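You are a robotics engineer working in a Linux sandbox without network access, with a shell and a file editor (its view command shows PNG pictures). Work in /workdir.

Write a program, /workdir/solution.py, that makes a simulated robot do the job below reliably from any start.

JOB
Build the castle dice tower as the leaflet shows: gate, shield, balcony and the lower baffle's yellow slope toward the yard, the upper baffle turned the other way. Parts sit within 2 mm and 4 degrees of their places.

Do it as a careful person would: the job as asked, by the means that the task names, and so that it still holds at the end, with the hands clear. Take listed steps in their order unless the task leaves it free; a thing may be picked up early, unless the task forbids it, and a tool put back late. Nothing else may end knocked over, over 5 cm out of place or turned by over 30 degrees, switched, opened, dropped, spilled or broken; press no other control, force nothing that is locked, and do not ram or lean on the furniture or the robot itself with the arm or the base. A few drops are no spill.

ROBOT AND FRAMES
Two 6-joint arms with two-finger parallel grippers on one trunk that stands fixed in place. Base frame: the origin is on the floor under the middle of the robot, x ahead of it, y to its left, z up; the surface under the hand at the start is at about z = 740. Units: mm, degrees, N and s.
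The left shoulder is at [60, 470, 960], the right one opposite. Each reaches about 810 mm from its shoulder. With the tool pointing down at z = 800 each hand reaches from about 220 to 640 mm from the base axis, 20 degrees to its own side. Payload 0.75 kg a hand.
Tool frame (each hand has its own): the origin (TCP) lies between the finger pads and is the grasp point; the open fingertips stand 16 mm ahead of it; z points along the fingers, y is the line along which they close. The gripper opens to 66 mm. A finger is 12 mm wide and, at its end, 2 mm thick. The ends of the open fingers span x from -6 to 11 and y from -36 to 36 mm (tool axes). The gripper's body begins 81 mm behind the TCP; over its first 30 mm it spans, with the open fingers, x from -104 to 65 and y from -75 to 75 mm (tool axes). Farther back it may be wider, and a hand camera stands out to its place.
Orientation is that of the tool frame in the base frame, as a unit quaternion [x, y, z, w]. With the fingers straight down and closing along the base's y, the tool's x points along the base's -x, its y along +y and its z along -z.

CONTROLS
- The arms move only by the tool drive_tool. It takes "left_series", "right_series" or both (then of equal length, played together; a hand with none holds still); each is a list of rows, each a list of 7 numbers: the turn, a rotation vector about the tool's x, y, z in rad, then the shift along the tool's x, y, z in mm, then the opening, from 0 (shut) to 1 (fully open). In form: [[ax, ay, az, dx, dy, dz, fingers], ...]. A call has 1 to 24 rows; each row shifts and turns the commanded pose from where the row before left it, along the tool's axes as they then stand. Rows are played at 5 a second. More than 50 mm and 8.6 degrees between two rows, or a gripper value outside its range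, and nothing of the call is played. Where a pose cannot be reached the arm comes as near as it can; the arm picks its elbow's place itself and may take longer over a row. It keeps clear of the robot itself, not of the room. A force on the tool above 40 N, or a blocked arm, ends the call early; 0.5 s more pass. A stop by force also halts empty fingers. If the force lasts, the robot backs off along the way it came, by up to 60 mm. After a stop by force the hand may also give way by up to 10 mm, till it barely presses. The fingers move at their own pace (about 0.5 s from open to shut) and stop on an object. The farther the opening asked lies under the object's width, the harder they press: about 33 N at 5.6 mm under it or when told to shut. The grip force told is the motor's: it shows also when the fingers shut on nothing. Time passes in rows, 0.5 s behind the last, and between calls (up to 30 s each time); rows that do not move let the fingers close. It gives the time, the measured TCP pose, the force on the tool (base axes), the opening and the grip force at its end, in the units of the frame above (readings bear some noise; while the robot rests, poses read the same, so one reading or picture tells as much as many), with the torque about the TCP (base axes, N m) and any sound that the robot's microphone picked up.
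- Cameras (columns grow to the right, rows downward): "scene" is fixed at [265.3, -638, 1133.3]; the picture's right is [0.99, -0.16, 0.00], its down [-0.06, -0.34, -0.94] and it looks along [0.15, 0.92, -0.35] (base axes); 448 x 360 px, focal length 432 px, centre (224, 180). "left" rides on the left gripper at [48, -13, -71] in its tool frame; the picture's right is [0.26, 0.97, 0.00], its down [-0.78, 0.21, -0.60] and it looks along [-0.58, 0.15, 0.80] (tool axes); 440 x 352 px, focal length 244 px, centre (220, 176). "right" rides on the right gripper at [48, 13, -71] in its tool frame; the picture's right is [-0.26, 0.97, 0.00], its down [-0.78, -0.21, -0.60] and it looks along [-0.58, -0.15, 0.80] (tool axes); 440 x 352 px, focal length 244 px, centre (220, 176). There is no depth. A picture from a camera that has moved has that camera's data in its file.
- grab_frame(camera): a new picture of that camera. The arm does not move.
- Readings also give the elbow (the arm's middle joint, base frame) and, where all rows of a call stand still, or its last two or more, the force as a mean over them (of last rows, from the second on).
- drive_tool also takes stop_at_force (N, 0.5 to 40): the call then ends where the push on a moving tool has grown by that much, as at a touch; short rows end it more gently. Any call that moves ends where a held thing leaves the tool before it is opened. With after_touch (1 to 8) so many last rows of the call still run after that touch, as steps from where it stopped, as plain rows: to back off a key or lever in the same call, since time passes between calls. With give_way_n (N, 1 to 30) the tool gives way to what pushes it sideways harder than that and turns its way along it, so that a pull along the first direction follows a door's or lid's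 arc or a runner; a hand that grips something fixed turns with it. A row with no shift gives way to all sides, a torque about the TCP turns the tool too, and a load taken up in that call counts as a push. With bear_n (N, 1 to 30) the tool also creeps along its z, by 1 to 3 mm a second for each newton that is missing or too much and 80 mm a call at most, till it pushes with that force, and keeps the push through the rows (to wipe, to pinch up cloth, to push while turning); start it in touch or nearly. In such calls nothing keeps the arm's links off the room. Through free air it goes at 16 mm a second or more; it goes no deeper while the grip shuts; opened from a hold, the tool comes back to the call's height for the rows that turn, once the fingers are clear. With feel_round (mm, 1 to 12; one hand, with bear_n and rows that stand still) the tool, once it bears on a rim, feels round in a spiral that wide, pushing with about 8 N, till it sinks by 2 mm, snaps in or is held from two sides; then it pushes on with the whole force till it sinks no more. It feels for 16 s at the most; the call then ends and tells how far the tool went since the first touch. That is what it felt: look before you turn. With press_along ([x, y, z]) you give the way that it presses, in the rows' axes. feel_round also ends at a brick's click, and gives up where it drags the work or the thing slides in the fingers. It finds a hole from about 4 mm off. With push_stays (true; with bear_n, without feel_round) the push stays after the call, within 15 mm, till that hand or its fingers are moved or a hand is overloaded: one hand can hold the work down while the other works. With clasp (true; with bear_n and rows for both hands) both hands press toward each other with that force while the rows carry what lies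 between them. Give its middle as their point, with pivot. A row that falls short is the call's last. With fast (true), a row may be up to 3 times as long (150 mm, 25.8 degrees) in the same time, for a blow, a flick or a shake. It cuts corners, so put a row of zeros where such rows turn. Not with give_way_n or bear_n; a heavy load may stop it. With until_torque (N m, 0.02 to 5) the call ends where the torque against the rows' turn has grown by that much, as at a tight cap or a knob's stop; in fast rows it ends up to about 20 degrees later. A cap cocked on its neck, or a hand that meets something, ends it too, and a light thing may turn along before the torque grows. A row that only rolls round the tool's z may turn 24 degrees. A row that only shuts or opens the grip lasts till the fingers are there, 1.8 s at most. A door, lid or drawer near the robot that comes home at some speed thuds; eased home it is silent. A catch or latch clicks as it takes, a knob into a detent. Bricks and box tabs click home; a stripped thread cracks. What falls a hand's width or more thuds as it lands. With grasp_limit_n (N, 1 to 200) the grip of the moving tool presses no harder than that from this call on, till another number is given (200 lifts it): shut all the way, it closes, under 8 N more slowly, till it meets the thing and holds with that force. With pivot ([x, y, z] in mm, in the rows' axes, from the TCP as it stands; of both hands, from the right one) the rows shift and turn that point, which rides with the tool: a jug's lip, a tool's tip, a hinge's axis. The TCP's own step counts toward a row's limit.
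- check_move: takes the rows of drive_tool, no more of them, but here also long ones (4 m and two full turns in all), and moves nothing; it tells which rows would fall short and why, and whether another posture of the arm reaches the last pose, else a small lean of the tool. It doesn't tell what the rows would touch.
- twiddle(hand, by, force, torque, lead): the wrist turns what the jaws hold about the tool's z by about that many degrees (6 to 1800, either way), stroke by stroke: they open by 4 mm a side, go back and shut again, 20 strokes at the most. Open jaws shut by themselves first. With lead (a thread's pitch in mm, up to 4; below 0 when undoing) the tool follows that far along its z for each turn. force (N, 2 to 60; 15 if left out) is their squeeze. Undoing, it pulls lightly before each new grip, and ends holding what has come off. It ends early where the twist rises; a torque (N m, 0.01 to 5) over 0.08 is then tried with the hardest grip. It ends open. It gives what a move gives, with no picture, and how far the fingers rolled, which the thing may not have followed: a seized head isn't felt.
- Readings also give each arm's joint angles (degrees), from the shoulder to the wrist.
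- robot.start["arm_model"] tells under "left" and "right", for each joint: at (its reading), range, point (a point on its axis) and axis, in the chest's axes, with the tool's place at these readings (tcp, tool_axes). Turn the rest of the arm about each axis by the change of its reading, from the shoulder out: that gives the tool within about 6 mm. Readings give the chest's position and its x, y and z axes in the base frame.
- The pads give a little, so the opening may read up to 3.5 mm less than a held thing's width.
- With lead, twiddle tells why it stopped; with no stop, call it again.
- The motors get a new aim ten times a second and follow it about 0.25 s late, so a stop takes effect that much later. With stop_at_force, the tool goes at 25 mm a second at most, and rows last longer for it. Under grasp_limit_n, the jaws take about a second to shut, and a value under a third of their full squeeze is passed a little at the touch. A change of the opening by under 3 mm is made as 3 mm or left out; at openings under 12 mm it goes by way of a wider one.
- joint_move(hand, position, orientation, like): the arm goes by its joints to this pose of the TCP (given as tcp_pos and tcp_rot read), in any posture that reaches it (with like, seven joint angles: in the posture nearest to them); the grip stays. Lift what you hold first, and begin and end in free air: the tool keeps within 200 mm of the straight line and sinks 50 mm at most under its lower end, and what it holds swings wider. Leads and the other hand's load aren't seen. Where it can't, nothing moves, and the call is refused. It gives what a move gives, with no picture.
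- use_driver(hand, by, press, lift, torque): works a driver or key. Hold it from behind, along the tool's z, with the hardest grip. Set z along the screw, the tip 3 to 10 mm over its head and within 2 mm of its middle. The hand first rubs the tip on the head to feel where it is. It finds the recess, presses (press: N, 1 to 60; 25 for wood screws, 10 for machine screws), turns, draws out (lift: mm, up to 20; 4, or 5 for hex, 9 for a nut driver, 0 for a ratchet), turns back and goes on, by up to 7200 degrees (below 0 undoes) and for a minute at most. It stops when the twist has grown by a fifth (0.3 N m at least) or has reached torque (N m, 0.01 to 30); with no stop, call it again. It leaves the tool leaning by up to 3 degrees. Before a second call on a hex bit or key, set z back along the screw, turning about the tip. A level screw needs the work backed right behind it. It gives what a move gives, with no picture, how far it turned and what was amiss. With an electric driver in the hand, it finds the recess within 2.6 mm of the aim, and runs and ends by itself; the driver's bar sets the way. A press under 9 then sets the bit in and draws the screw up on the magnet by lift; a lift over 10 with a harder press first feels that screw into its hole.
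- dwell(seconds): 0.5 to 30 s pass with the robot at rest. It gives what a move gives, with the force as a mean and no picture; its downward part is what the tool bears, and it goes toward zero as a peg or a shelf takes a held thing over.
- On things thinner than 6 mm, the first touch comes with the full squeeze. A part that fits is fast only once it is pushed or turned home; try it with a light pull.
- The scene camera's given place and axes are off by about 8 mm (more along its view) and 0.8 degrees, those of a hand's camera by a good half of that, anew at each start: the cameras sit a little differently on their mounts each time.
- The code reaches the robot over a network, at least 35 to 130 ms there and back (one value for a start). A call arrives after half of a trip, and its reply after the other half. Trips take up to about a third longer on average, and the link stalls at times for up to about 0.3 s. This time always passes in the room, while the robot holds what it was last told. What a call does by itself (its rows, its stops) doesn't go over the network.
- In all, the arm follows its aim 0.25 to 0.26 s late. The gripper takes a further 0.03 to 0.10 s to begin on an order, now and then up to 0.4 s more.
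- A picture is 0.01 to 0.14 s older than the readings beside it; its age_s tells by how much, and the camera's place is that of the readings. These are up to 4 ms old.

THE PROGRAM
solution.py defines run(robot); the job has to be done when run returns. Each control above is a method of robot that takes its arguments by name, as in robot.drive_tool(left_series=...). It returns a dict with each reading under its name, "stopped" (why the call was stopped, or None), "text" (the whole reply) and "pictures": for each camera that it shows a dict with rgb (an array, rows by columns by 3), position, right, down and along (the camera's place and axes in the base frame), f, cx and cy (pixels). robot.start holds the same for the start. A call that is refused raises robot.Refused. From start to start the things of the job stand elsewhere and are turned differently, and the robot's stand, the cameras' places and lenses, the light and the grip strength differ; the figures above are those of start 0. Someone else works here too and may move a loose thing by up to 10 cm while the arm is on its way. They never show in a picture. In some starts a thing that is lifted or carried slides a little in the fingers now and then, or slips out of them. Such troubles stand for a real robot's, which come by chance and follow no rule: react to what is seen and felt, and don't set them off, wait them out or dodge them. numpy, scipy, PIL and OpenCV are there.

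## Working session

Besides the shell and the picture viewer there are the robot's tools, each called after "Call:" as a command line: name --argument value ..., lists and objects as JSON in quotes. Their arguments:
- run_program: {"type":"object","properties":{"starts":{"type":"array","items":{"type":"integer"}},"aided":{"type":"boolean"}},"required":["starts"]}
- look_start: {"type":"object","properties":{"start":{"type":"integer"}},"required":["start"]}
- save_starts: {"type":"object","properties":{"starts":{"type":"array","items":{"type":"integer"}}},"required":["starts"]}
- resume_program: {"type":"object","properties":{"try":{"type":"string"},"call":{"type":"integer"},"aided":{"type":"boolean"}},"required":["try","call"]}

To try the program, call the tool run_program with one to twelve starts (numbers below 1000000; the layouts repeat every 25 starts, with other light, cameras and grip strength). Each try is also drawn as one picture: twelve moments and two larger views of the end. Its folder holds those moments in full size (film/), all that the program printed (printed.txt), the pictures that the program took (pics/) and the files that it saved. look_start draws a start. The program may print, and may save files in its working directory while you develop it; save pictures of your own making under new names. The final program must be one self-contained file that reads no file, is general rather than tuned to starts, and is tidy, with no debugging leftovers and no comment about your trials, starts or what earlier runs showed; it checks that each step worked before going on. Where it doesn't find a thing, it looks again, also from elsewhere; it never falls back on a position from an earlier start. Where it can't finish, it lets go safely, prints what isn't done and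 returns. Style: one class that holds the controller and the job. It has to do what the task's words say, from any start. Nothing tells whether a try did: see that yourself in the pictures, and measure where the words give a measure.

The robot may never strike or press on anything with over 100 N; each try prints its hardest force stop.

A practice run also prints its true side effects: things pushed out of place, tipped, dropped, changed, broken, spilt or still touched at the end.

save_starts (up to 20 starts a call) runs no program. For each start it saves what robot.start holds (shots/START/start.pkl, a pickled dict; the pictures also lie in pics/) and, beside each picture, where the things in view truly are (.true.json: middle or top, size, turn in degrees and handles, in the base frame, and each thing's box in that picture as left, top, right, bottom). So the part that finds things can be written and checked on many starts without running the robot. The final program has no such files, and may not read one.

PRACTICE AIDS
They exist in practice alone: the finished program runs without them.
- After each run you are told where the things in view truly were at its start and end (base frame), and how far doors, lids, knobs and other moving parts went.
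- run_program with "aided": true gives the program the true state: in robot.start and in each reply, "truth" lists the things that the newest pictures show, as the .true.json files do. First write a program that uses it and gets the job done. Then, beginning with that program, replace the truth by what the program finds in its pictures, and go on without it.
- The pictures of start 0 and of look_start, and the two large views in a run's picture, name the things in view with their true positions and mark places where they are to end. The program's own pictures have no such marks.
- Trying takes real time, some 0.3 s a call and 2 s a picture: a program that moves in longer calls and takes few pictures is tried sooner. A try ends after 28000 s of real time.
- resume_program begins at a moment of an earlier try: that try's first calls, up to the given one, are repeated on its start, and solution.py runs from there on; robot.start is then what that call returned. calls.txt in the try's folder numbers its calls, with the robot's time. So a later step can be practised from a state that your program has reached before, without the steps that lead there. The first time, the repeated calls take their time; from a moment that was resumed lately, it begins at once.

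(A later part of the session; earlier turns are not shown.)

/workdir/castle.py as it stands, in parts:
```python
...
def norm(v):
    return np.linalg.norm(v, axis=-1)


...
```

Call:
run_program --starts '[24,300,301,302,303,304,305,306,307,308,309,310]'

```text
start 24: the program ran to its end; ended at 555 s after 321 calls; force stops 0; side effects: none; picture: runs/051_start24/film.png
truly, at the start (base frame, mm): castle courtyard middle [417.0, -5.0, 754.0], turned 140.0 degrees; beige ramp middle [410.0, 169.0, 755.0], turned -171.0 degrees; gate storey middle [454.0, 311.0, 762.0], turned 143.0 degrees; baffle floor middle [641.0, 233.0, 750.0], turned -5.0 degrees; shield storey middle [499.0, -248.0, 756.0], turned -150.0 degrees; baffle floor middle [660.0, 339.0, 750.0], turned -90.0 degrees; balcony storey middle [597.0, 129.0, 756.0], turned 140.0 degrees; battlements middle [579.0, -142.0, 755.0], turned -144.0 degrees; red roofed turret middle [480.0, -151.0, 758.0], turned 163.0 degrees
truly, at the end (base frame, mm): castle courtyard middle [317.0, 21.0, 754.0], turned 141.0 degrees; gate storey middle [297.0, -4.0, 778.0], turned 141.0 degrees; baffle floor middle [297.0, -4.0, 850.0], turned -39.0 degrees; shield storey middle [297.0, -4.0, 828.0], turned 141.0 degrees; baffle floor middle [297.0, -4.0, 806.0], turned 141.0 degrees; balcony storey middle [300.0, -1.0, 872.0], turned 141.0 degrees; battlements middle [298.0, -5.0, 899.0], turned 141.0 degrees; red roofed turret middle [264.0, -12.0, 924.0], turned -167.0 degrees
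  43.1 s  taking another look at the shield
  63.7 s  sliding the yard with the left hand
  93.6 s  moving the crown with the right hand
 132.0 s  moving the balcony with the left hand
 140.6 s  the balcony isn't where it was
 145.3 s  moving the baffle with the left hand
 178.9 s  putting the ramp on with the left hand
 223.3 s  putting the gate on with the left hand
 271.5 s  putting the baffle on with the left hand
 315.9 s  putting the shield on with the right hand
 365.0 s  putting the baffle on with the left hand
 408.4 s  putting the balcony on with the left hand
 450.0 s  putting the crown on with the right hand
 498.8 s  putting the turret on with the right hand
 550.8 s  the parts sit up to 1.2 mm from their places
The tower is built.

start 300: the program ran to its end; ended at 604 s after 335 calls; force stops 0; side effects: none; picture: runs/051_start300/film.png
truly, at the start (base frame, mm): castle courtyard middle [342.0, 100.0, 754.0], turned 135.0 degrees; beige ramp middle [249.0, 256.0, 755.0], turned 52.0 degrees; gate storey middle [396.0, 261.0, 762.0], turned 37.0 degrees; baffle floor middle [483.0, 280.0, 750.0], turned 2.0 degrees; shield storey middle [535.0, -51.0, 756.0], turned 153.0 degrees; baffle floor middle [574.0, 348.0, 750.0], turned 16.0 degrees; balcony storey middle [377.0, -77.0, 756.0], turned -26.0 degrees; battlements middle [560.0, 172.0, 755.0], turned 74.0 degrees; red roofed turret middle [537.0, 104.0, 758.0], turned -86.0 degrees; leaflet middle [737.0, 80.0, 873.0], turned -91.0 degrees
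truly, at the end (base frame, mm): castle courtyard middle [313.0, 27.0, 754.0], turned 130.0 degrees; gate storey middle [288.0, 6.0, 778.0], turned 130.0 degrees; baffle floor middle [288.0, 7.0, 806.0], turned 130.0 degrees; shield storey middle [288.0, 7.0, 828.0], turned 130.0 degrees; baffle floor middle [288.0, 6.0, 850.0], turned -50.0 degrees; balcony storey middle [291.0, 9.0, 872.0], turned 130.0 degrees; battlements middle [288.0, 6.0, 899.0], turned 130.0 degrees; red roofed turret middle [254.0, 5.0, 924.0], turned -117.0 degrees
  42.6 s  taking another look at the shield
  67.3 s  sliding the yard with the left hand
  92.0 s  moving the balcony with the right hand
 127.2 s  putting the ramp on with the left hand
 167.4 s  putting the gate on with the left hand
 216.9 s  putting the baffle on with the left hand
 256.5 s  putting the shield on with the right hand
 306.4 s  putting the baffle on with the left hand
 358.0 s  putting the balcony on with the right hand
 401.5 s  putting the crown on with the left hand
 452.1 s  putting the turret on with the left hand
 506.0 s  the parts sit up to 1.7 mm from their places
 506.0 s  pushing the crown back by 1.1 mm with the right hand
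 527.4 s  pushing the crown back by 1.0 mm with the left hand
 563.3 s  the parts sit up to 1.2 mm from their places
 563.3 s  pushing the crown back by 0.6 mm with the left hand
 599.0 s  the parts sit up to 0.6 mm from their places
The tower is built.

start 301: the program ran to its end; ended at 721 s after 396 calls; force stops 0; side effects: none; picture: runs/051_start301/film.png
truly, at the start (base frame, mm): castle courtyard middle [556.0, 75.0, 754.0], turned 100.0 degrees; beige ramp middle [378.0, 162.0, 755.0], turned 161.0 degrees; gate storey middle [379.0, 315.0, 762.0], turned 161.0 degrees; baffle floor middle [403.0, -18.0, 750.0], turned -65.0 degrees; shield storey middle [294.0, 45.0, 756.0], turned 171.0 degrees; baffle floor middle [481.0, 272.0, 750.0], turned -175.0 degrees; balcony storey middle [474.0, -225.0, 756.0], turned 147.0 degrees; battlements middle [599.0, 240.0, 755.0], turned -39.0 degrees; red roofed turret middle [493.0, -29.0, 758.0], turned -90.0 degrees
truly, at the end (base frame, mm): castle courtyard middle [338.0, -2.0, 754.0], turned 90.0 degrees; gate storey middle [307.0, -2.0, 778.0], turned 90.0 degrees; baffle floor middle [306.0, -2.0, 850.0], turned -90.0 degrees; shield storey middle [307.0, -2.0, 828.0], turned 90.0 degrees; baffle floor middle [307.0, -2.0, 806.0], turned 90.0 degrees; balcony storey middle [311.0, -2.0, 872.0], turned 91.0 degrees; battlements middle [306.0, -2.0, 899.0], turned 91.0 degrees; red roofed turret middle [279.0, 20.0, 924.0], turned -48.0 degrees
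  43.6 s  moving the shield with the left hand
 102.8 s  moving the baffle with the right hand
 143.4 s  sliding the yard with the left hand
 157.6 s  the yard isn't where it was
 163.2 s  moving the turret with the right hand
 194.6 s  sliding the yard with the left hand
 217.2 s  the yard slipped out of the left hand
 227.1 s  sliding the yard with the left hand
 262.7 s  putting the ramp on with the left hand
 297.5 s  putting the gate on with the left hand
 355.6 s  putting the baffle on with the left hand
 395.8 s  putting the shield on with the left hand
 447.1 s  putting the baffle on with the right hand
 512.1 s  putting the balcony on with the right hand
 561.2 s  putting the crown on with the left hand
 616.0 s  putting the turret on with the right hand
 673.1 s  the parts sit up to 1.9 mm from their places
 673.1 s  pushing the crown back by 1.3 mm with the right hand
 716.5 s  the parts sit up to 0.9 mm from their places
The tower is built.

start 302: the program ran to its end; ended at 819 s after 433 calls; force stops 0; side effects: none; picture: runs/051_start302/film.png
truly, at the start (base frame, mm): castle courtyard middle [480.0, 55.0, 754.0], turned 70.0 degrees; beige ramp middle [600.0, 255.0, 755.0], turned -43.0 degrees; gate storey middle [462.0, 241.0, 762.0], turned 37.0 degrees; baffle floor middle [631.0, 91.0, 750.0], turned 166.0 degrees; shield storey middle [299.0, -49.0, 756.0], turned 16.0 degrees; baffle floor middle [747.0, 347.0, 750.0], turned 10.0 degrees; balcony storey middle [473.0, -105.0, 756.0], turned 169.0 degrees; battlements middle [616.0, -72.0, 755.0], turned -151.0 degrees; red roofed turret middle [660.0, -210.0, 758.0], turned -23.0 degrees
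truly, at the end (base frame, mm): castle courtyard middle [332.0, -6.0, 754.0], turned 80.0 degrees; gate storey middle [300.0, 0.0, 778.0], turned 80.0 degrees; baffle floor middle [300.0, 0.0, 806.0], turned 80.0 degrees; shield storey middle [301.0, 0.0, 828.0], turned 80.0 degrees; baffle floor middle [301.0, 0.0, 850.0], turned -100.0 degrees; balcony storey middle [305.0, -1.0, 872.0], turned 80.0 degrees; battlements middle [300.0, 0.0, 899.0], turned 80.0 degrees; red roofed turret middle [278.0, 25.0, 924.0], turned -134.0 degrees
  45.6 s  moving the shield with the right hand
  90.1 s  sliding the yard with the left hand
 129.7 s  moving the crown with the right hand
 177.2 s  moving the baffle with the left hand
 219.8 s  moving the turret with the right hand
 263.2 s  moving the baffle with the left hand
 306.4 s  putting the ramp on with the left hand
 357.0 s  putting the gate on with the left hand
 412.0 s  putting the baffle on with the left hand
 461.8 s  putting the shield on with the right hand
 508.5 s  putting the baffle on with the left hand
 560.0 s  putting the balcony on with the right hand
 610.6 s  putting the crown on with the right hand
 655.0 s  putting the turret on with the right hand
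 713.3 s  the parts sit up to 1.7 mm from their places
 713.3 s  pushing the crown back by 1.3 mm with the right hand
 751.8 s  the parts sit up to 1.3 mm from their places
 751.8 s  pushing the crown back by 0.8 mm with the right hand
 780.7 s  pushing the crown back by 0.8 mm with the right hand
 814.4 s  the parts sit up to 1.0 mm from their places
The tower is built.

start 303: the program ran to its end; ended at 637 s after 366 calls; force stops 0; side effects: none; picture: runs/051_start303/film.png
truly, at the start (base frame, mm): castle courtyard middle [402.0, 89.0, 754.0], turned -60.0 degrees; beige ramp middle [571.0, 122.0, 755.0], turned -114.0 degrees; gate storey middle [468.0, 265.0, 762.0], turned -49.0 degrees; baffle floor middle [610.0, -13.0, 750.0], turned -88.0 degrees; shield storey middle [503.0, -38.0, 756.0], turned 106.0 degrees; baffle floor middle [506.0, 362.0, 750.0], turned -65.0 degrees; balcony storey middle [378.0, -154.0, 756.0], turned 113.0 degrees; battlements middle [631.0, -209.0, 755.0], turned 180.0 degrees; red roofed turret middle [487.0, -189.0, 758.0], turned -50.0 degrees; leaflet middle [785.0, 65.0, 873.0], turned -81.0 degrees
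truly, at the end (base frame, mm): castle courtyard middle [285.0, -30.0, 754.0], turned -8.0 degrees; beige ramp middle [290.0, 1.0, 771.0], turned -8.0 degrees; gate storey middle [290.0, 1.0, 778.0], turned -8.0 degrees; baffle floor middle [290.0, 1.0, 806.0], turned -8.0 degrees; shield storey middle [291.0, 1.0, 828.0], turned -8.0 degrees; baffle floor middle [291.0, 2.0, 850.0], turned 172.0 degrees; balcony storey middle [290.0, -2.0, 872.0], turned -8.0 degrees; battlements middle [290.0, 2.0, 899.0], turned -8.0 degrees; red roofed turret middle [316.0, 25.0, 924.0], turned -12.0 degrees
  41.7 s  sliding the yard with the left hand
  87.1 s  moving the baffle with the right hand
 144.0 s  taking another look at the crown
 148.1 s  moving the crown with the right hand
 181.9 s  putting the ramp on with the left hand
 189.9 s  the ramp isn't where it was
 189.9 s  moving the ramp with the left hand
 227.4 s  putting the ramp on with the left hand
 259.5 s  putting the gate on with the left hand
 318.6 s  putting the baffle on with the right hand
 370.1 s  putting the shield on with the right hand
 416.8 s  putting the baffle on with the left hand
 458.2 s  putting the balcony on with the right hand
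 500.9 s  putting the crown on with the right hand
 544.0 s  putting the turret on with the right hand
 596.1 s  the parts sit up to 2.0 mm from their places
 596.1 s  pushing the crown back by 1.3 mm with the right hand
 632.3 s  the parts sit up to 1.0 mm from their places
The tower is built.

start 304: the program ran to its end; ended at 574 s after 323 calls; force stops 0; side effects: none; picture: runs/051_start304/film.png
truly, at the start (base frame, mm): castle courtyard middle [356.0, 58.0, 754.0], turned 174.0 degrees; beige ramp middle [589.0, 313.0, 755.0], turned -98.0 degrees; gate storey middle [478.0, 212.0, 762.0], turned 88.0 degrees; baffle floor middle [449.0, -74.0, 750.0], turned 88.0 degrees; shield storey middle [407.0, -207.0, 756.0], turned 111.0 degrees; baffle floor middle [644.0, 237.0, 750.0], turned 88.0 degrees; balcony storey middle [598.0, -228.0, 756.0], turned 82.0 degrees; battlements middle [561.0, -56.0, 755.0], turned 163.0 degrees; red roofed turret middle [446.0, 30.0, 758.0], turned 38.0 degrees
truly, at the end (base frame, mm): castle courtyard middle [292.0, 35.0, 754.0], turned 171.0 degrees; gate storey middle [287.0, 3.0, 778.0], turned 171.0 degrees; baffle floor middle [287.0, 3.0, 806.0], turned 171.0 degrees; shield storey middle [287.0, 3.0, 828.0], turned 171.0 degrees; baffle floor middle [287.0, 3.0, 850.0], turned -9.0 degrees; balcony storey middle [288.0, 7.0, 872.0], turned 171.0 degrees; battlements middle [287.0, 2.0, 899.0], turned 171.0 degrees; red roofed turret middle [262.0, -21.0, 924.0], turned -43.0 degrees
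  43.1 s  sliding the yard with the left hand
  85.8 s  moving the crown with the right hand
 121.5 s  putting the ramp on with the left hand
 170.2 s  putting the gate on with the left hand
 225.0 s  putting the baffle on with the right hand
 276.5 s  putting the shield on with the right hand
 311.4 s  putting the baffle on with the left hand
 361.3 s  putting the balcony on with the right hand
 404.7 s  putting the crown on with the right hand
 450.2 s  putting the turret on with the left hand
 510.7 s  the parts sit up to 1.9 mm from their places
 510.7 s  pushing the crown back by 0.7 mm with the right hand
 533.3 s  pushing the crown back by 1.3 mm with the left hand
 569.0 s  the parts sit up to 1.2 mm from their places
The tower is built.

start 305: the program ran to its end; ended at 609 s after 340 calls; force stops 0; side effects: none; picture: runs/051_start305/film.png
truly, at the start (base frame, mm): castle courtyard middle [561.0, 202.0, 754.0], turned -72.0 degrees; beige ramp middle [329.0, 141.0, 755.0], turned 69.0 degrees; gate storey middle [287.0, 242.0, 762.0], turned -134.0 degrees; baffle floor middle [487.0, 389.0, 750.0], turned 138.0 degrees; shield storey middle [422.0, -75.0, 756.0], turned -178.0 degrees; baffle floor middle [607.0, 410.0, 750.0], turned 126.0 degrees; balcony storey middle [506.0, -147.0, 756.0], turned 57.0 degrees; battlements middle [440.0, 24.0, 755.0], turned 7.0 degrees; red roofed turret middle [322.0, -101.0, 758.0], turned 145.0 degrees
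truly, at the end (base frame, mm): castle courtyard middle [292.0, 32.0, 754.0], turned -179.0 degrees; beige ramp middle [293.0, 1.0, 771.0], turned -179.0 degrees; gate storey middle [293.0, 0.0, 778.0], turned -179.0 degrees; baffle floor middle [293.0, 0.0, 806.0], turned -179.0 degrees; shield storey middle [294.0, 0.0, 828.0], turned -179.0 degrees; baffle floor middle [294.0, 0.0, 850.0], turned 1.0 degrees; balcony storey middle [293.0, 5.0, 872.0], turned -179.0 degrees; battlements middle [293.0, 0.0, 899.0], turned -179.0 degrees; red roofed turret middle [272.0, -27.0, 924.0], turned 88.0 degrees
  42.4 s  moving the crown with the left hand
  95.8 s  moving the ramp with the left hand
 125.9 s  sliding the yard with the left hand
 161.6 s  putting the ramp on with the left hand
 209.8 s  putting the gate on with the left hand
 256.8 s  putting the baffle on with the left hand
 267.6 s  the baffle isn't where it was
 271.7 s  putting the baffle on with the left hand
 314.1 s  putting the shield on with the right hand
 359.8 s  putting the baffle on with the left hand
 411.1 s  putting the balcony on with the right hand
 456.6 s  putting the crown on with the left hand
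 509.8 s  putting the turret on with the right hand
 568.8 s  the parts sit up to 1.2 mm from their places
 568.8 s  pushing the crown back by 0.8 mm with the left hand
 604.5 s  the parts sit up to 0.9 mm from their places
The tower is built.

start 306: the program ran to its end; ended at 633 s after 349 calls; force stops 0; side effects: none; picture: runs/051_start306/film.png
truly, at the start (base frame, mm): castle courtyard middle [494.0, -113.0, 754.0], turned 175.0 degrees; beige ramp middle [504.0, -258.0, 755.0], turned -62.0 degrees; gate storey middle [564.0, 226.0, 762.0], turned 51.0 degrees; baffle floor middle [339.0, 9.0, 750.0], turned 48.0 degrees; shield storey middle [306.0, -138.0, 756.0], turned -154.0 degrees; baffle floor middle [523.0, 77.0, 750.0], turned -37.0 degrees; balcony storey middle [439.0, -371.0, 756.0], turned 11.0 degrees; battlements middle [553.0, -354.0, 755.0], turned 11.0 degrees; red roofed turret middle [593.0, -72.0, 758.0], turned -77.0 degrees
truly, at the end (base frame, mm): castle courtyard middle [321.0, 27.0, 754.0], turned 179.0 degrees; beige ramp middle [320.0, -4.0, 771.0], turned 179.0 degrees; gate storey middle [320.0, -5.0, 778.0], turned 180.0 degrees; baffle floor middle [321.0, -5.0, 806.0], turned 180.0 degrees; shield storey middle [321.0, -5.0, 828.0], turned -180.0 degrees; baffle floor middle [321.0, -5.0, 850.0], turned 0.0 degrees; balcony storey middle [320.0, 0.0, 872.0], turned 180.0 degrees; battlements middle [320.0, -4.0, 899.0], turned 180.0 degrees; red roofed turret middle [298.0, -31.0, 924.0], turned -50.0 degrees
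  43.9 s  moving the baffle with the left hand
  97.5 s  sliding the yard with the right hand
 130.2 s  moving the baffle with the left hand
 172.2 s  moving the turret with the right hand
 183.8 s  the turret isn't where it was
 183.8 s  putting the ramp on with the right hand
 229.4 s  putting the gate on with the left hand
 284.9 s  putting the baffle on with the left hand
 323.3 s  putting the shield on with the right hand
 368.3 s  putting the baffle on with the left hand
 413.2 s  putting the balcony on with the right hand
 463.4 s  putting the crown on with the right hand
 515.3 s  putting the turret on with the right hand
 563.5 s  the parts sit up to 1.3 mm from their places
 563.5 s  pushing the crown back by 0.9 mm with the right hand
 589.6 s  pushing the crown back by 0.7 mm with the left hand
 628.1 s  the parts sit up to 0.9 mm from their places
The tower is built.

start 307: the program ran to its end; ended at 556 s after 316 calls; force stops 0; side effects: none; picture: runs/051_start307/film.png
truly, at the start (base frame, mm): castle courtyard middle [567.0, 51.0, 754.0], turned -75.0 degrees; beige ramp middle [347.0, -110.0, 755.0], turned -6.0 degrees; gate storey middle [519.0, 236.0, 762.0], turned 45.0 degrees; baffle floor middle [615.0, -88.0, 750.0], turned -103.0 degrees; shield storey middle [556.0, -260.0, 756.0], turned -82.0 degrees; baffle floor middle [571.0, 390.0, 750.0], turned 31.0 degrees; balcony storey middle [515.0, -147.0, 756.0], turned -109.0 degrees; battlements middle [421.0, 139.0, 755.0], turned 157.0 degrees; red roofed turret middle [434.0, 41.0, 758.0], turned -32.0 degrees
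truly, at the end (base frame, mm): castle courtyard middle [299.0, 6.0, 754.0], turned -109.0 degrees; beige ramp middle [329.0, -5.0, 771.0], turned -109.0 degrees; gate storey middle [330.0, -5.0, 778.0], turned -109.0 degrees; baffle floor middle [330.0, -5.0, 806.0], turned -109.0 degrees; shield storey middle [330.0, -5.0, 828.0], turned -109.0 degrees; baffle floor middle [330.0, -5.0, 850.0], turned 71.0 degrees; balcony storey middle [326.0, -3.0, 872.0], turned -109.0 degrees; battlements middle [330.0, -5.0, 899.0], turned -109.0 degrees; red roofed turret middle [348.0, -34.0, 924.0], turned 80.0 degrees
  43.1 s  moving the turret with the left hand
  97.6 s  sliding the yard with the left hand
 126.3 s  moving the baffle with the right hand
 165.8 s  putting the ramp on with the right hand
 214.2 s  putting the gate on with the left hand
 267.5 s  putting the baffle on with the right hand
 323.0 s  putting the shield on with the right hand
 368.1 s  putting the baffle on with the left hand
 409.3 s  putting the balcony on with the right hand
 453.9 s  putting the crown on with the left hand
 500.7 s  putting the turret on with the left hand
 551.4 s  the parts sit up to 0.5 mm from their places
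The tower is built.

start 308: the program ran to its end; ended at 660 s after 364 calls; force stops 0; side effects: none; picture: runs/051_start308/film.png
truly, at the start (base frame, mm): castle courtyard middle [590.0, 18.0, 754.0], turned 70.0 degrees; beige ramp middle [449.0, 301.0, 755.0], turned -66.0 degrees; gate storey middle [615.0, 319.0, 762.0], turned -84.0 degrees; baffle floor middle [634.0, 235.0, 750.0], turned 105.0 degrees; shield storey middle [429.0, -74.0, 756.0], turned -20.0 degrees; baffle floor middle [403.0, 53.0, 750.0], turned 51.0 degrees; balcony storey middle [431.0, -220.0, 756.0], turned -121.0 degrees; battlements middle [578.0, -203.0, 755.0], turned 180.0 degrees; red roofed turret middle [644.0, -151.0, 758.0], turned -65.0 degrees
truly, at the end (base frame, mm): castle courtyard middle [331.0, -13.0, 754.0], turned 71.0 degrees; gate storey middle [301.0, -2.0, 778.0], turned 71.0 degrees; baffle floor middle [301.0, -2.0, 850.0], turned -109.0 degrees; shield storey middle [301.0, -2.0, 828.0], turned 71.0 degrees; baffle floor middle [301.0, -2.0, 806.0], turned 71.0 degrees; balcony storey middle [305.0, -4.0, 872.0], turned 71.0 degrees; battlements middle [301.0, -2.0, 899.0], turned 71.0 degrees; red roofed turret middle [283.0, 26.0, 924.0], turned 119.0 degrees
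  43.9 s  moving the baffle with the left hand
  96.5 s  moving the shield with the right hand
 139.2 s  sliding the yard with the left hand
 177.2 s  moving the turret with the right hand
 212.2 s  putting the ramp on with the left hand
 223.6 s  the ramp isn't where it was
 228.7 s  moving the baffle with the left hand
 262.3 s  putting the ramp on with the left hand
 301.7 s  putting the gate on with the left hand
 359.9 s  putting the baffle on with the left hand
 411.6 s  putting the shield on with the right hand
 459.6 s  putting the baffle on with the left hand
 501.6 s  putting the balcony on with the right hand
 551.5 s  putting the crown on with the right hand
 591.7 s  putting the turret on with the right hand
 655.1 s  the parts sit up to 0.9 mm from their places
The tower is built.

start 309: the program ran to its end; ended at 670 s after 370 calls; force stops 0; side effects: none; picture: runs/051_start309/film.png
truly, at the start (base frame, mm): castle courtyard middle [569.0, 177.0, 754.0], turned 94.0 degrees; beige ramp middle [567.0, 435.0, 755.0], turned -144.0 degrees; gate storey middle [425.0, 228.0, 762.0], turned 177.0 degrees; baffle floor middle [585.0, 304.0, 750.0], turned 173.0 degrees; shield storey middle [444.0, -17.0, 756.0], turned -72.0 degrees; baffle floor middle [725.0, 309.0, 750.0], turned -61.0 degrees; balcony storey middle [594.0, -187.0, 756.0], turned -130.0 degrees; battlements middle [554.0, 18.0, 755.0], turned 158.0 degrees; red roofed turret middle [433.0, -95.0, 758.0], turned -179.0 degrees
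truly, at the end (base frame, mm): castle courtyard middle [341.0, 38.0, 754.0], turned 124.0 degrees; gate storey middle [315.0, 20.0, 778.0], turned 124.0 degrees; baffle floor middle [315.0, 20.0, 806.0], turned 124.0 degrees; shield storey middle [316.0, 20.0, 828.0], turned 124.0 degrees; baffle floor middle [316.0, 20.0, 850.0], turned -56.0 degrees; balcony storey middle [319.0, 23.0, 872.0], turned 124.0 degrees; battlements middle [315.0, 20.0, 899.0], turned 124.0 degrees; red roofed turret middle [281.0, 23.0, 924.0], turned -135.0 degrees
  42.5 s  moving the gate with the left hand
  70.2 s  the gate isn't where it was
  74.2 s  taking another look at the gate
  79.1 s  sliding the yard with the left hand
 106.2 s  moving the crown with the right hand
 146.4 s  moving the balcony with the right hand
 181.6 s  moving the baffle with the left hand
 220.7 s  putting the ramp on with the left hand
 260.6 s  putting the gate on with the left hand
 304.7 s  putting the baffle on with the left hand
 349.6 s  putting the shield on with the right hand
 403.2 s  putting the baffle on with the left hand
 449.6 s  putting the balcony on with the right hand
 500.3 s  putting the crown on with the right hand
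 549.4 s  putting the turret on with the right hand
 601.3 s  the parts sit up to 1.4 mm from their places
 601.3 s  pushing the crown back by 1.0 mm with the right hand
 624.4 s  pushing the crown back by 0.9 mm with the left hand
 665.3 s  the parts sit up to 0.8 mm from their places
The tower is built.

start 310: the program ran to its end; ended at 705 s after 382 calls; force stops 0; side effects: none; picture: runs/051_start310/film.png
truly, at the start (base frame, mm): castle courtyard middle [462.0, -94.0, 754.0], turned -99.0 degrees; beige ramp middle [666.0, 122.0, 755.0], turned -117.0 degrees; gate storey middle [361.0, 34.0, 762.0], turned 144.0 degrees; baffle floor middle [491.0, 268.0, 750.0], turned 142.0 degrees; shield storey middle [363.0, 144.0, 756.0], turned -63.0 degrees; baffle floor middle [516.0, 142.0, 750.0], turned 69.0 degrees; balcony storey middle [572.0, -242.0, 756.0], turned -78.0 degrees; battlements middle [644.0, -52.0, 755.0], turned -4.0 degrees; red roofed turret middle [368.0, -228.0, 758.0], turned 72.0 degrees
truly, at the end (base frame, mm): castle courtyard middle [283.0, 28.0, 754.0], turned -170.0 degrees; beige ramp middle [288.0, -3.0, 771.0], turned -170.0 degrees; gate storey middle [288.0, -3.0, 778.0], turned -170.0 degrees; baffle floor middle [289.0, -2.0, 850.0], turned 10.0 degrees; shield storey middle [289.0, -3.0, 828.0], turned -170.0 degrees; baffle floor middle [288.0, -3.0, 806.0], turned -170.0 degrees; balcony storey middle [288.0, 2.0, 872.0], turned -170.0 degrees; battlements middle [288.0, -3.0, 899.0], turned -170.0 degrees; red roofed turret middle [272.0, -33.0, 924.0], turned 101.0 degrees
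  43.1 s  taking another look at the shield
  61.0 s  moving the gate with the left hand
 123.8 s  taking another look at the turret
 137.7 s  sliding the yard with the right hand
 176.7 s  moving the crown with the right hand
 216.5 s  moving the ramp with the left hand
 251.3 s  putting the ramp on with the left hand
 296.4 s  putting the gate on with the left hand
 347.1 s  putting the baffle on with the left hand
 387.2 s  putting the shield on with the left hand
 429.1 s  putting the baffle on with the left hand
 475.4 s  putting the balcony on with the right hand
 485.4 s  the balcony isn't where it was
 485.4 s  moving the balcony with the right hand
 527.4 s  putting the balcony on with the right hand
 567.7 s  putting the crown on with the right hand
 613.1 s  putting the turret on with the right hand
 663.1 s  the parts sit up to 1.2 mm from their places
 663.1 s  pushing the crown back by 0.9 mm with the left hand
 700.0 s  the parts sit up to 1.2 mm from their places
The tower is built.
```

```bash
cd /workdir && ls runs/051_start24; cat > chk.py <<'E'
import numpy as np,sys
# start: yard x y yaw | gate, lower baffle, shield, upper baffle, balcony, crown, turret (x y)
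for l in sys.stdin:
    v=np.array(l.split(),float); a=np.radians(v[3]); R=np.array([[np.cos(a),-np.sin(a)],[np.sin(a),np.cos(a)]])
    o=(v[4:].reshape(-1,2)-v[1:3])@R-[[0,32]]*1-np.array([[0,0]]*4+[[0,-4.5],[0,0],[21,27]])
    print(int(v[0]),np.linalg.norm(o,axis=1).round(1))
E
python chk.py <<'E'
24 317 21 141 297 -4 297 -4 297 -4 297 -4 300 -1 298 -5 264 -12
300 313 27 130 288 6 288 7 288 7 288 6 291 9 288 6 254 5
301 338 -2 90 307 -2 307 -2 307 -2 306 -2 311 -2 306 -2 279 20
302 332 -6 80 300 0 300 0 301 0 301 0 305 -1 300 0 278 25
303 285 -30 -8 290 1 290 1 291 1 291 2 290 -2 290 2 316 25
304 292 35 171 287 3 287 3 287 3 287 3 288 7 287 2 262 -21
305 292 32 -179 293 0 293 0 294 0 294 0 293 5 293 0 272 -27
306 321 27 179 320 -5 321 -5 321 -5 321 -5 320 0 320 -4 298 -31
307 299 6 -109 330 -5 330 -5 330 -5 330 -5 326 -3 330 -5 348 -34
308 331 -13 71 301 -2 301 -2 301 -2 301 -2 305 -4 301 -2 283 26
309 341 38 124 315 20 315 20 316 20 316 20 319 23 315 20 281 23
310 283 28 -170 288 -3 288 -3 289 -3 289 -2 288 2 288 -3 272 -33
E
```

```text
calls.txt
film
film.png
pics
printed.txt
solution.py
24 [0.2 0.2 0.2 0.2 0.7 1.6 0.6]
300 [0.6 0.7 0.7 0.6 1.  0.6 0.3]
301 [1.  1.  1.  0.  0.5 0.  1. ]
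302 [0.7 0.7 0.7 0.7 0.2 0.7 0.5]
303 [0.9 0.9 1.7 1.6 1.4 0.6 2.1]
304 [0.4 0.4 0.4 0.4 0.9 1.4 1. ]
305 [0.4 0.4 1.4 1.4 0.7 0.4 0.4]
306 [0.4 0.6 0.6 0.6 0.7 1.1 1.2]
307 [0.9 0.9 0.9 0.9 1.  0.9 0.9]
308 [0.6 0.6 0.6 0.6 0.  0.6 1. ]
309 [0.5 0.5 1.5 1.5 0.9 0.5 0.9]
310 [0.8 0.8 0.7 1.6 1.1 0.8 0.9]
```

View /workdir/runs/051_start24/film.png

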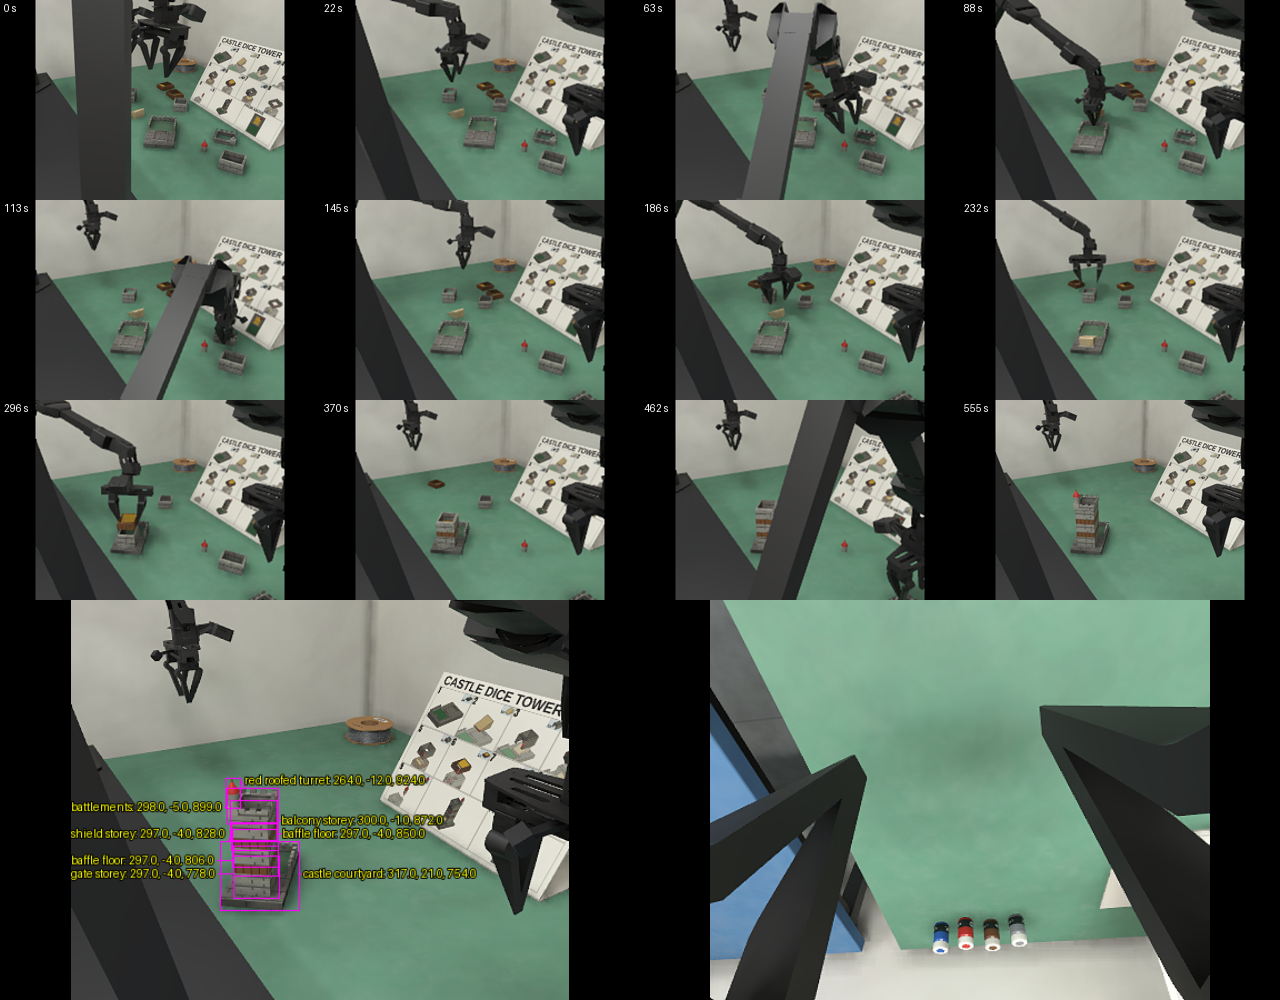

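Call:
run_program --starts '[311,312,313,314,315,316,317,318,319,321,322,323]'

```text
start 311: the program ran to its end; ended at 739 s after 344 calls; force stops 0; side effects: none; picture: runs/052_start311/film.png
truly, at the start (base frame, mm): castle courtyard middle [400.0, 321.0, 754.0], turned -73.0 degrees; beige ramp middle [535.0, 528.0, 755.0], turned -174.0 degrees; gate storey middle [601.0, 77.0, 762.0], turned -178.0 degrees; baffle floor middle [589.0, 396.0, 750.0], turned 98.0 degrees; shield storey middle [423.0, -131.0, 756.0], turned -103.0 degrees; baffle floor middle [349.0, 463.0, 750.0], turned -60.0 degrees; balcony storey middle [323.0, 137.0, 756.0], turned 142.0 degrees; battlements middle [481.0, 194.0, 755.0], turned 67.0 degrees; red roofed turret middle [437.0, 72.0, 758.0], turned 86.0 degrees
truly, at the end (base frame, mm): castle courtyard middle [318.0, -22.0, 754.0], turned 49.0 degrees; beige ramp middle [295.0, -1.0, 771.0], turned 49.0 degrees; gate storey middle [294.0, -2.0, 778.0], turned 49.0 degrees; baffle floor middle [294.0, -2.0, 850.0], turned -131.0 degrees; shield storey middle [294.0, -2.0, 828.0], turned 49.0 degrees; baffle floor middle [294.0, -2.0, 806.0], turned 49.0 degrees; balcony storey middle [297.0, -5.0, 872.0], turned 49.0 degrees; battlements middle [294.0, -2.0, 899.0], turned 49.0 degrees; red roofed turret middle [287.0, 32.0, 924.0], turned 73.0 degrees
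  42.0 s  moving the balcony with the left hand
  99.8 s  sliding the yard with the left hand
 140.7 s  the yard isn't where it was
 145.4 s  sliding the yard with the right hand
 176.2 s  moving the gate with the left hand
 219.5 s  putting the ramp on with the left hand
 263.1 s  putting the gate on with the left hand
 320.0 s  putting the baffle on with the left hand
 372.2 s  putting the shield on with the right hand
 422.0 s  putting the baffle on with the left hand
 472.0 s  putting the balcony on with the left hand
 645.5 s  putting the crown on with the left hand
 684.8 s  putting the turret on with the left hand
 734.2 s  the parts sit up to 0.8 mm from their places
The tower is built.

start 312: the program ran to its end; ended at 627 s after 280 calls; force stops 0; side effects: none; picture: runs/052_start312/film.png
truly, at the start (base frame, mm): castle courtyard middle [444.0, 3.0, 754.0], turned -95.0 degrees; beige ramp middle [550.0, 105.0, 755.0], turned -156.0 degrees; gate storey middle [372.0, 190.0, 762.0], turned 17.0 degrees; baffle floor middle [505.0, 203.0, 750.0], turned 40.0 degrees; shield storey middle [431.0, -99.0, 756.0], turned 106.0 degrees; baffle floor middle [521.0, 342.0, 750.0], turned 166.0 degrees; balcony storey middle [484.0, -225.0, 756.0], turned 55.0 degrees; battlements middle [536.0, -120.0, 755.0], turned 21.0 degrees; red roofed turret middle [317.0, -167.0, 758.0], turned -11.0 degrees; leaflet middle [736.0, -1.0, 873.0], turned -102.0 degrees
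truly, at the end (base frame, mm): castle courtyard middle [297.0, 0.0, 754.0], turned -78.0 degrees; beige ramp middle [327.0, 6.0, 771.0], turned -78.0 degrees; gate storey middle [328.0, 7.0, 778.0], turned -78.0 degrees; baffle floor middle [328.0, 7.0, 806.0], turned -78.0 degrees; shield storey middle [328.0, 7.0, 828.0], turned -78.0 degrees; baffle floor middle [328.0, 8.0, 850.0], turned 102.0 degrees; balcony storey middle [323.0, 7.0, 872.0], turned -78.0 degrees; battlements middle [328.0, 7.0, 899.0], turned -78.0 degrees; red roofed turret middle [358.0, -8.0, 924.0], turned 137.0 degrees
  43.7 s  sliding the yard with the left hand
  71.2 s  the yard isn't where it was
  79.8 s  sliding the yard with the left hand
 113.1 s  putting the ramp on with the left hand
 150.9 s  putting the gate on with the left hand
 202.9 s  putting the baffle on with the left hand
 243.6 s  putting the shield on with the right hand
 300.9 s  putting the baffle on with the left hand
 347.2 s  putting the balcony on with the right hand
 405.6 s  putting the crown on with the right hand
 448.5 s  putting the turret on with the right hand
 621.7 s  the parts sit up to 0.7 mm from their places
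The tower is built.

start 313: the simulator could not run this start; take another

start 314: the program ran to its end; ended at 645 s after 319 calls; force stops 0; side effects: none; picture: runs/052_start314/film.png
truly, at the start (base frame, mm): castle courtyard middle [499.0, 97.0, 754.0], turned -107.0 degrees; beige ramp middle [293.0, -70.0, 755.0], turned -34.0 degrees; gate storey middle [482.0, 396.0, 762.0], turned -146.0 degrees; baffle floor middle [512.0, 266.0, 750.0], turned 93.0 degrees; shield storey middle [313.0, 68.0, 756.0], turned -145.0 degrees; baffle floor middle [581.0, 448.0, 750.0], turned 40.0 degrees; balcony storey middle [325.0, 172.0, 756.0], turned 170.0 degrees; battlements middle [459.0, -88.0, 755.0], turned -22.0 degrees; red roofed turret middle [559.0, -48.0, 758.0], turned 51.0 degrees; leaflet middle [755.0, 214.0, 873.0], turned -93.0 degrees
truly, at the end (base frame, mm): castle courtyard middle [281.0, -27.0, 754.0], turned -9.0 degrees; gate storey middle [286.0, 4.0, 778.0], turned -9.0 degrees; baffle floor middle [286.0, 4.0, 806.0], turned -9.0 degrees; shield storey middle [287.0, 4.0, 828.0], turned -9.0 degrees; baffle floor middle [287.0, 4.0, 850.0], turned 171.0 degrees; balcony storey middle [286.0, 0.0, 872.0], turned -9.0 degrees; battlements middle [287.0, 4.0, 899.0], turned -9.0 degrees; red roofed turret middle [312.0, 27.0, 924.0], turned -61.0 degrees
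  42.8 s  moving the ramp with the right hand
  85.5 s  moving the shield with the left hand
 124.9 s  sliding the yard with the left hand
 157.8 s  moving the turret with the right hand
 200.5 s  putting the ramp on with the right hand
 242.0 s  putting the gate on with the left hand
 251.6 s  the gate isn't where it was
 251.6 s  putting the gate on with the left hand
 309.5 s  putting the baffle on with the left hand
 347.4 s  putting the shield on with the left hand
 388.5 s  putting the baffle on with the left hand
 437.2 s  putting the balcony on with the left hand
 480.0 s  putting the crown on with the right hand
 589.3 s  putting the turret on with the right hand
 640.0 s  the parts sit up to 1.1 mm from their places
The tower is built.

start 315: the program ran to its end; ended at 842 s after 406 calls; force stops 0; side effects: none; picture: runs/052_start315/film.png
truly, at the start (base frame, mm): castle courtyard middle [476.0, 36.0, 754.0], turned -92.0 degrees; beige ramp middle [297.0, 213.0, 755.0], turned -102.0 degrees; gate storey middle [420.0, 172.0, 762.0], turned 98.0 degrees; baffle floor middle [420.0, 299.0, 750.0], turned -90.0 degrees; shield storey middle [386.0, -83.0, 756.0], turned 159.0 degrees; baffle floor middle [506.0, 245.0, 750.0], turned 9.0 degrees; balcony storey middle [450.0, -216.0, 756.0], turned -162.0 degrees; battlements middle [510.0, -79.0, 755.0], turned 68.0 degrees; red roofed turret middle [617.0, -84.0, 758.0], turned -70.0 degrees
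truly, at the end (base frame, mm): castle courtyard middle [287.0, -24.0, 754.0], turned -9.0 degrees; beige ramp middle [292.0, 7.0, 771.0], turned -9.0 degrees; gate storey middle [292.0, 7.0, 778.0], turned -9.0 degrees; baffle floor middle [293.0, 8.0, 850.0], turned 171.0 degrees; shield storey middle [293.0, 8.0, 828.0], turned -9.0 degrees; baffle floor middle [292.0, 8.0, 806.0], turned -9.0 degrees; balcony storey middle [291.0, 4.0, 872.0], turned -9.0 degrees; battlements middle [292.0, 8.0, 899.0], turned -9.0 degrees; red roofed turret middle [317.0, 30.0, 924.0], turned -28.0 degrees
  44.5 s  taking another look at the shield
  65.5 s  moving the shield with the right hand
 104.8 s  sliding the yard with the left hand
 139.3 s  moving the crown with the right hand
 173.8 s  moving the turret with the right hand
 197.0 s  the turret isn't where it was
 243.2 s  moving the turret with the right hand
 281.8 s  putting the ramp on with the left hand
 330.4 s  putting the gate on with the left hand
 380.8 s  putting the baffle on with the left hand
 418.2 s  putting the shield on with the right hand
 471.3 s  putting the baffle on with the left hand
 514.3 s  putting the balcony on with the right hand
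 634.2 s  putting the crown on with the right hand
 678.5 s  putting the turret on with the right hand
 744.3 s  the parts sit up to 1.8 mm from their places
 744.3 s  pushing the crown back by 1.3 mm with the right hand
 767.4 s  pushing the crown back by 0.7 mm with the right hand
 798.3 s  the parts sit up to 1.5 mm from their places
 798.3 s  pushing the crown back by 1.3 mm with the right hand
 837.0 s  the parts sit up to 1.0 mm from their places
The tower is built.

start 316: the simulator could not run this start; take another

start 317: the program ran to its end; ended at 761 s after 396 calls; force stops 0; side effects: none; picture: runs/052_start317/film.png
truly, at the start (base frame, mm): castle courtyard middle [528.0, -14.0, 754.0], turned -120.0 degrees; beige ramp middle [426.0, 183.0, 755.0], turned -41.0 degrees; gate storey middle [476.0, 323.0, 762.0], turned -63.0 degrees; baffle floor middle [582.0, 196.0, 750.0], turned 154.0 degrees; shield storey middle [457.0, -273.0, 756.0], turned 78.0 degrees; baffle floor middle [726.0, 290.0, 750.0], turned -5.0 degrees; balcony storey middle [315.0, -52.0, 756.0], turned -94.0 degrees; battlements middle [428.0, -169.0, 755.0], turned 151.0 degrees; red roofed turret middle [518.0, 120.0, 758.0], turned 172.0 degrees
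truly, at the end (base frame, mm): castle courtyard middle [283.0, 28.0, 754.0], turned 179.0 degrees; beige ramp middle [283.0, -4.0, 771.0], turned 180.0 degrees; gate storey middle [283.0, -4.0, 778.0], turned 179.0 degrees; baffle floor middle [284.0, -4.0, 850.0], turned -1.0 degrees; shield storey middle [284.0, -4.0, 828.0], turned 179.0 degrees; baffle floor middle [284.0, -4.0, 806.0], turned 179.0 degrees; balcony storey middle [284.0, 1.0, 872.0], turned 179.0 degrees; battlements middle [284.0, -4.0, 899.0], turned 179.0 degrees; red roofed turret middle [262.0, -31.0, 924.0], turned 143.0 degrees
  43.2 s  moving the balcony with the right hand
  90.2 s  sliding the yard with the right hand
 125.5 s  moving the baffle with the left hand
 175.4 s  taking another look at the crown
 182.9 s  moving the baffle with the left hand
 227.1 s  putting the ramp on with the left hand
 276.0 s  putting the gate on with the left hand
 328.5 s  putting the baffle on with the left hand
 366.4 s  putting the shield on with the right hand
 415.8 s  putting the baffle on with the left hand
 485.1 s  putting the balcony on with the right hand
 601.6 s  putting the crown on with the right hand
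 644.7 s  putting the turret on with the left hand
 704.0 s  the parts sit up to 1.7 mm from their places
 704.0 s  pushing the crown back by 1.2 mm with the right hand
 723.8 s  pushing the crown back by 1.2 mm with the right hand
 756.6 s  the parts sit up to 0.9 mm from their places
The tower is built.

start 318: the program ran to its end; ended at 815 s after 395 calls; force stops 0; side effects: none; picture: runs/052_start318/film.png
truly, at the start (base frame, mm): castle courtyard middle [465.0, -70.0, 754.0], turned -104.0 degrees; beige ramp middle [586.0, 120.0, 755.0], turned -51.0 degrees; gate storey middle [394.0, 249.0, 762.0], turned 166.0 degrees; baffle floor middle [638.0, 27.0, 750.0], turned -21.0 degrees; shield storey middle [391.0, 45.0, 756.0], turned 176.0 degrees; baffle floor middle [561.0, 272.0, 750.0], turned -73.0 degrees; balcony storey middle [621.0, -134.0, 756.0], turned 66.0 degrees; battlements middle [455.0, -232.0, 755.0], turned -9.0 degrees; red roofed turret middle [689.0, -239.0, 758.0], turned -22.0 degrees
truly, at the end (base frame, mm): castle courtyard middle [293.0, 26.0, 754.0], turned 179.0 degrees; beige ramp middle [293.0, -5.0, 771.0], turned 179.0 degrees; gate storey middle [293.0, -5.0, 778.0], turned 179.0 degrees; baffle floor middle [292.0, -5.0, 806.0], turned 179.0 degrees; shield storey middle [292.0, -5.0, 828.0], turned 179.0 degrees; baffle floor middle [293.0, -5.0, 850.0], turned -1.0 degrees; balcony storey middle [293.0, 0.0, 872.0], turned 179.0 degrees; battlements middle [292.0, -5.0, 899.0], turned 179.0 degrees; red roofed turret middle [270.0, -31.0, 924.0], turned -133.0 degrees
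  43.5 s  moving the shield with the left hand
  70.7 s  the shield isn't where it was
  74.1 s  taking another look at the shield
  79.9 s  moving the shield with the left hand
 108.2 s  sliding the yard with the right hand
 143.6 s  moving the ramp with the left hand
 185.7 s  moving the balcony with the right hand
 215.2 s  moving the baffle with the left hand
 256.5 s  moving the turret with the right hand
 302.7 s  putting the ramp on with the left hand
 347.6 s  putting the gate on with the left hand
 401.5 s  putting the baffle on with the left hand
 434.1 s  putting the shield on with the left hand
 474.7 s  putting the baffle on with the left hand
 520.9 s  putting the balcony on with the right hand
 671.7 s  putting the crown on with the right hand
 723.6 s  putting the turret on with the right hand
 776.0 s  the parts sit up to 1.2 mm from their places
 776.0 s  pushing the crown back by 1.1 mm with the left hand
 810.0 s  the parts sit up to 0.9 mm from their places
The tower is built.

start 319: the program ran to its end; ended at 683 s after 337 calls; force stops 0; side effects: none; picture: runs/052_start319/film.png
truly, at the start (base frame, mm): castle courtyard middle [558.0, 1.0, 754.0], turned 96.0 degrees; beige ramp middle [363.0, 151.0, 755.0], turned -9.0 degrees; gate storey middle [427.0, 285.0, 762.0], turned -161.0 degrees; baffle floor middle [535.0, 160.0, 750.0], turned -177.0 degrees; shield storey middle [472.0, -170.0, 756.0], turned -68.0 degrees; baffle floor middle [380.0, -11.0, 750.0], turned -120.0 degrees; balcony storey middle [455.0, -296.0, 756.0], turned 138.0 degrees; battlements middle [617.0, -204.0, 755.0], turned -77.0 degrees; red roofed turret middle [400.0, -123.0, 758.0], turned -163.0 degrees
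truly, at the end (base frame, mm): castle courtyard middle [358.0, -2.0, 754.0], turned 102.0 degrees; gate storey middle [326.0, -9.0, 778.0], turned 103.0 degrees; baffle floor middle [326.0, -9.0, 806.0], turned 103.0 degrees; shield storey middle [327.0, -9.0, 828.0], turned 103.0 degrees; baffle floor middle [327.0, -9.0, 850.0], turned -77.0 degrees; balcony storey middle [331.0, -8.0, 872.0], turned 103.0 degrees; battlements middle [326.0, -9.0, 899.0], turned 103.0 degrees; red roofed turret middle [296.0, 6.0, 924.0], turned -123.0 degrees
  43.0 s  moving the baffle with the right hand
  63.3 s  the baffle isn't where it was
  68.3 s  moving the baffle with the left hand
 109.6 s  sliding the yard with the right hand
 132.8 s  the yard slipped out of the right hand
 146.2 s  sliding the yard with the left hand
 168.0 s  the yard slipped out of the left hand
 186.3 s  moving the crown with the right hand
 218.1 s  putting the ramp on with the left hand
 269.4 s  putting the gate on with the left hand
 328.6 s  putting the baffle on with the left hand
 372.4 s  putting the shield on with the right hand
 419.9 s  putting the baffle on with the left hand
 470.3 s  putting the balcony on with the right hand
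 588.7 s  putting the crown on with the right hand
 628.4 s  putting the turret on with the right hand
 678.1 s  the parts sit up to 0.6 mm from their places
The tower is built.

start 321: the simulator could not run this start; take another

start 322: the simulator could not run this start; take another

start 323: the program ran to its end; ended at 880 s after 444 calls; force stops 0; side effects: none; picture: runs/052_start323/film.png
truly, at the start (base frame, mm): castle courtyard middle [467.0, 213.0, 754.0], turned 7.0 degrees; beige ramp middle [388.0, 451.0, 755.0], turned -9.0 degrees; gate storey middle [602.0, 185.0, 762.0], turned 160.0 degrees; baffle floor middle [558.0, 369.0, 750.0], turned 128.0 degrees; shield storey middle [516.0, 79.0, 756.0], turned -113.0 degrees; baffle floor middle [238.0, 231.0, 750.0], turned -172.0 degrees; balcony storey middle [622.0, -95.0, 756.0], turned 31.0 degrees; battlements middle [387.0, -79.0, 755.0], turned -35.0 degrees; red roofed turret middle [327.0, 50.0, 758.0], turned 27.0 degrees; leaflet middle [761.0, 239.0, 873.0], turned -87.0 degrees
truly, at the end (base frame, mm): castle courtyard middle [298.0, -32.0, 754.0], turned 10.0 degrees; beige ramp middle [293.0, -1.0, 771.0], turned 10.0 degrees; gate storey middle [293.0, -1.0, 778.0], turned 10.0 degrees; baffle floor middle [293.0, 0.0, 850.0], turned -170.0 degrees; shield storey middle [293.0, 0.0, 828.0], turned 10.0 degrees; baffle floor middle [293.0, 0.0, 806.0], turned 10.0 degrees; balcony storey middle [294.0, -5.0, 872.0], turned 10.0 degrees; battlements middle [293.0, 0.0, 899.0], turned 10.0 degrees; red roofed turret middle [309.0, 30.0, 924.0], turned 142.0 degrees
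  42.8 s  moving the turret with the left hand
  99.2 s  moving the crown with the right hand
 136.8 s  moving the shield with the left hand
 180.0 s  sliding the yard with the left hand
 207.1 s  moving the baffle with the left hand
 232.2 s  moving the gate with the left hand
 261.0 s  moving the balcony with the right hand
 299.2 s  putting the ramp on with the left hand
 348.7 s  putting the gate on with the left hand
 404.5 s  putting the baffle on with the left hand
 446.3 s  putting the shield on with the left hand
 551.2 s  putting the baffle on with the left hand
 663.2 s  putting the balcony on with the right hand
 714.3 s  putting the crown on with the right hand
 763.8 s  putting the turret on with the left hand
 829.0 s  the parts sit up to 1.3 mm from their places
 829.0 s  pushing the crown back by 0.9 mm with the right hand
 847.3 s  pushing the crown back by 0.9 mm with the right hand
 875.8 s  the parts sit up to 1.0 mm from their places
The tower is built.
```

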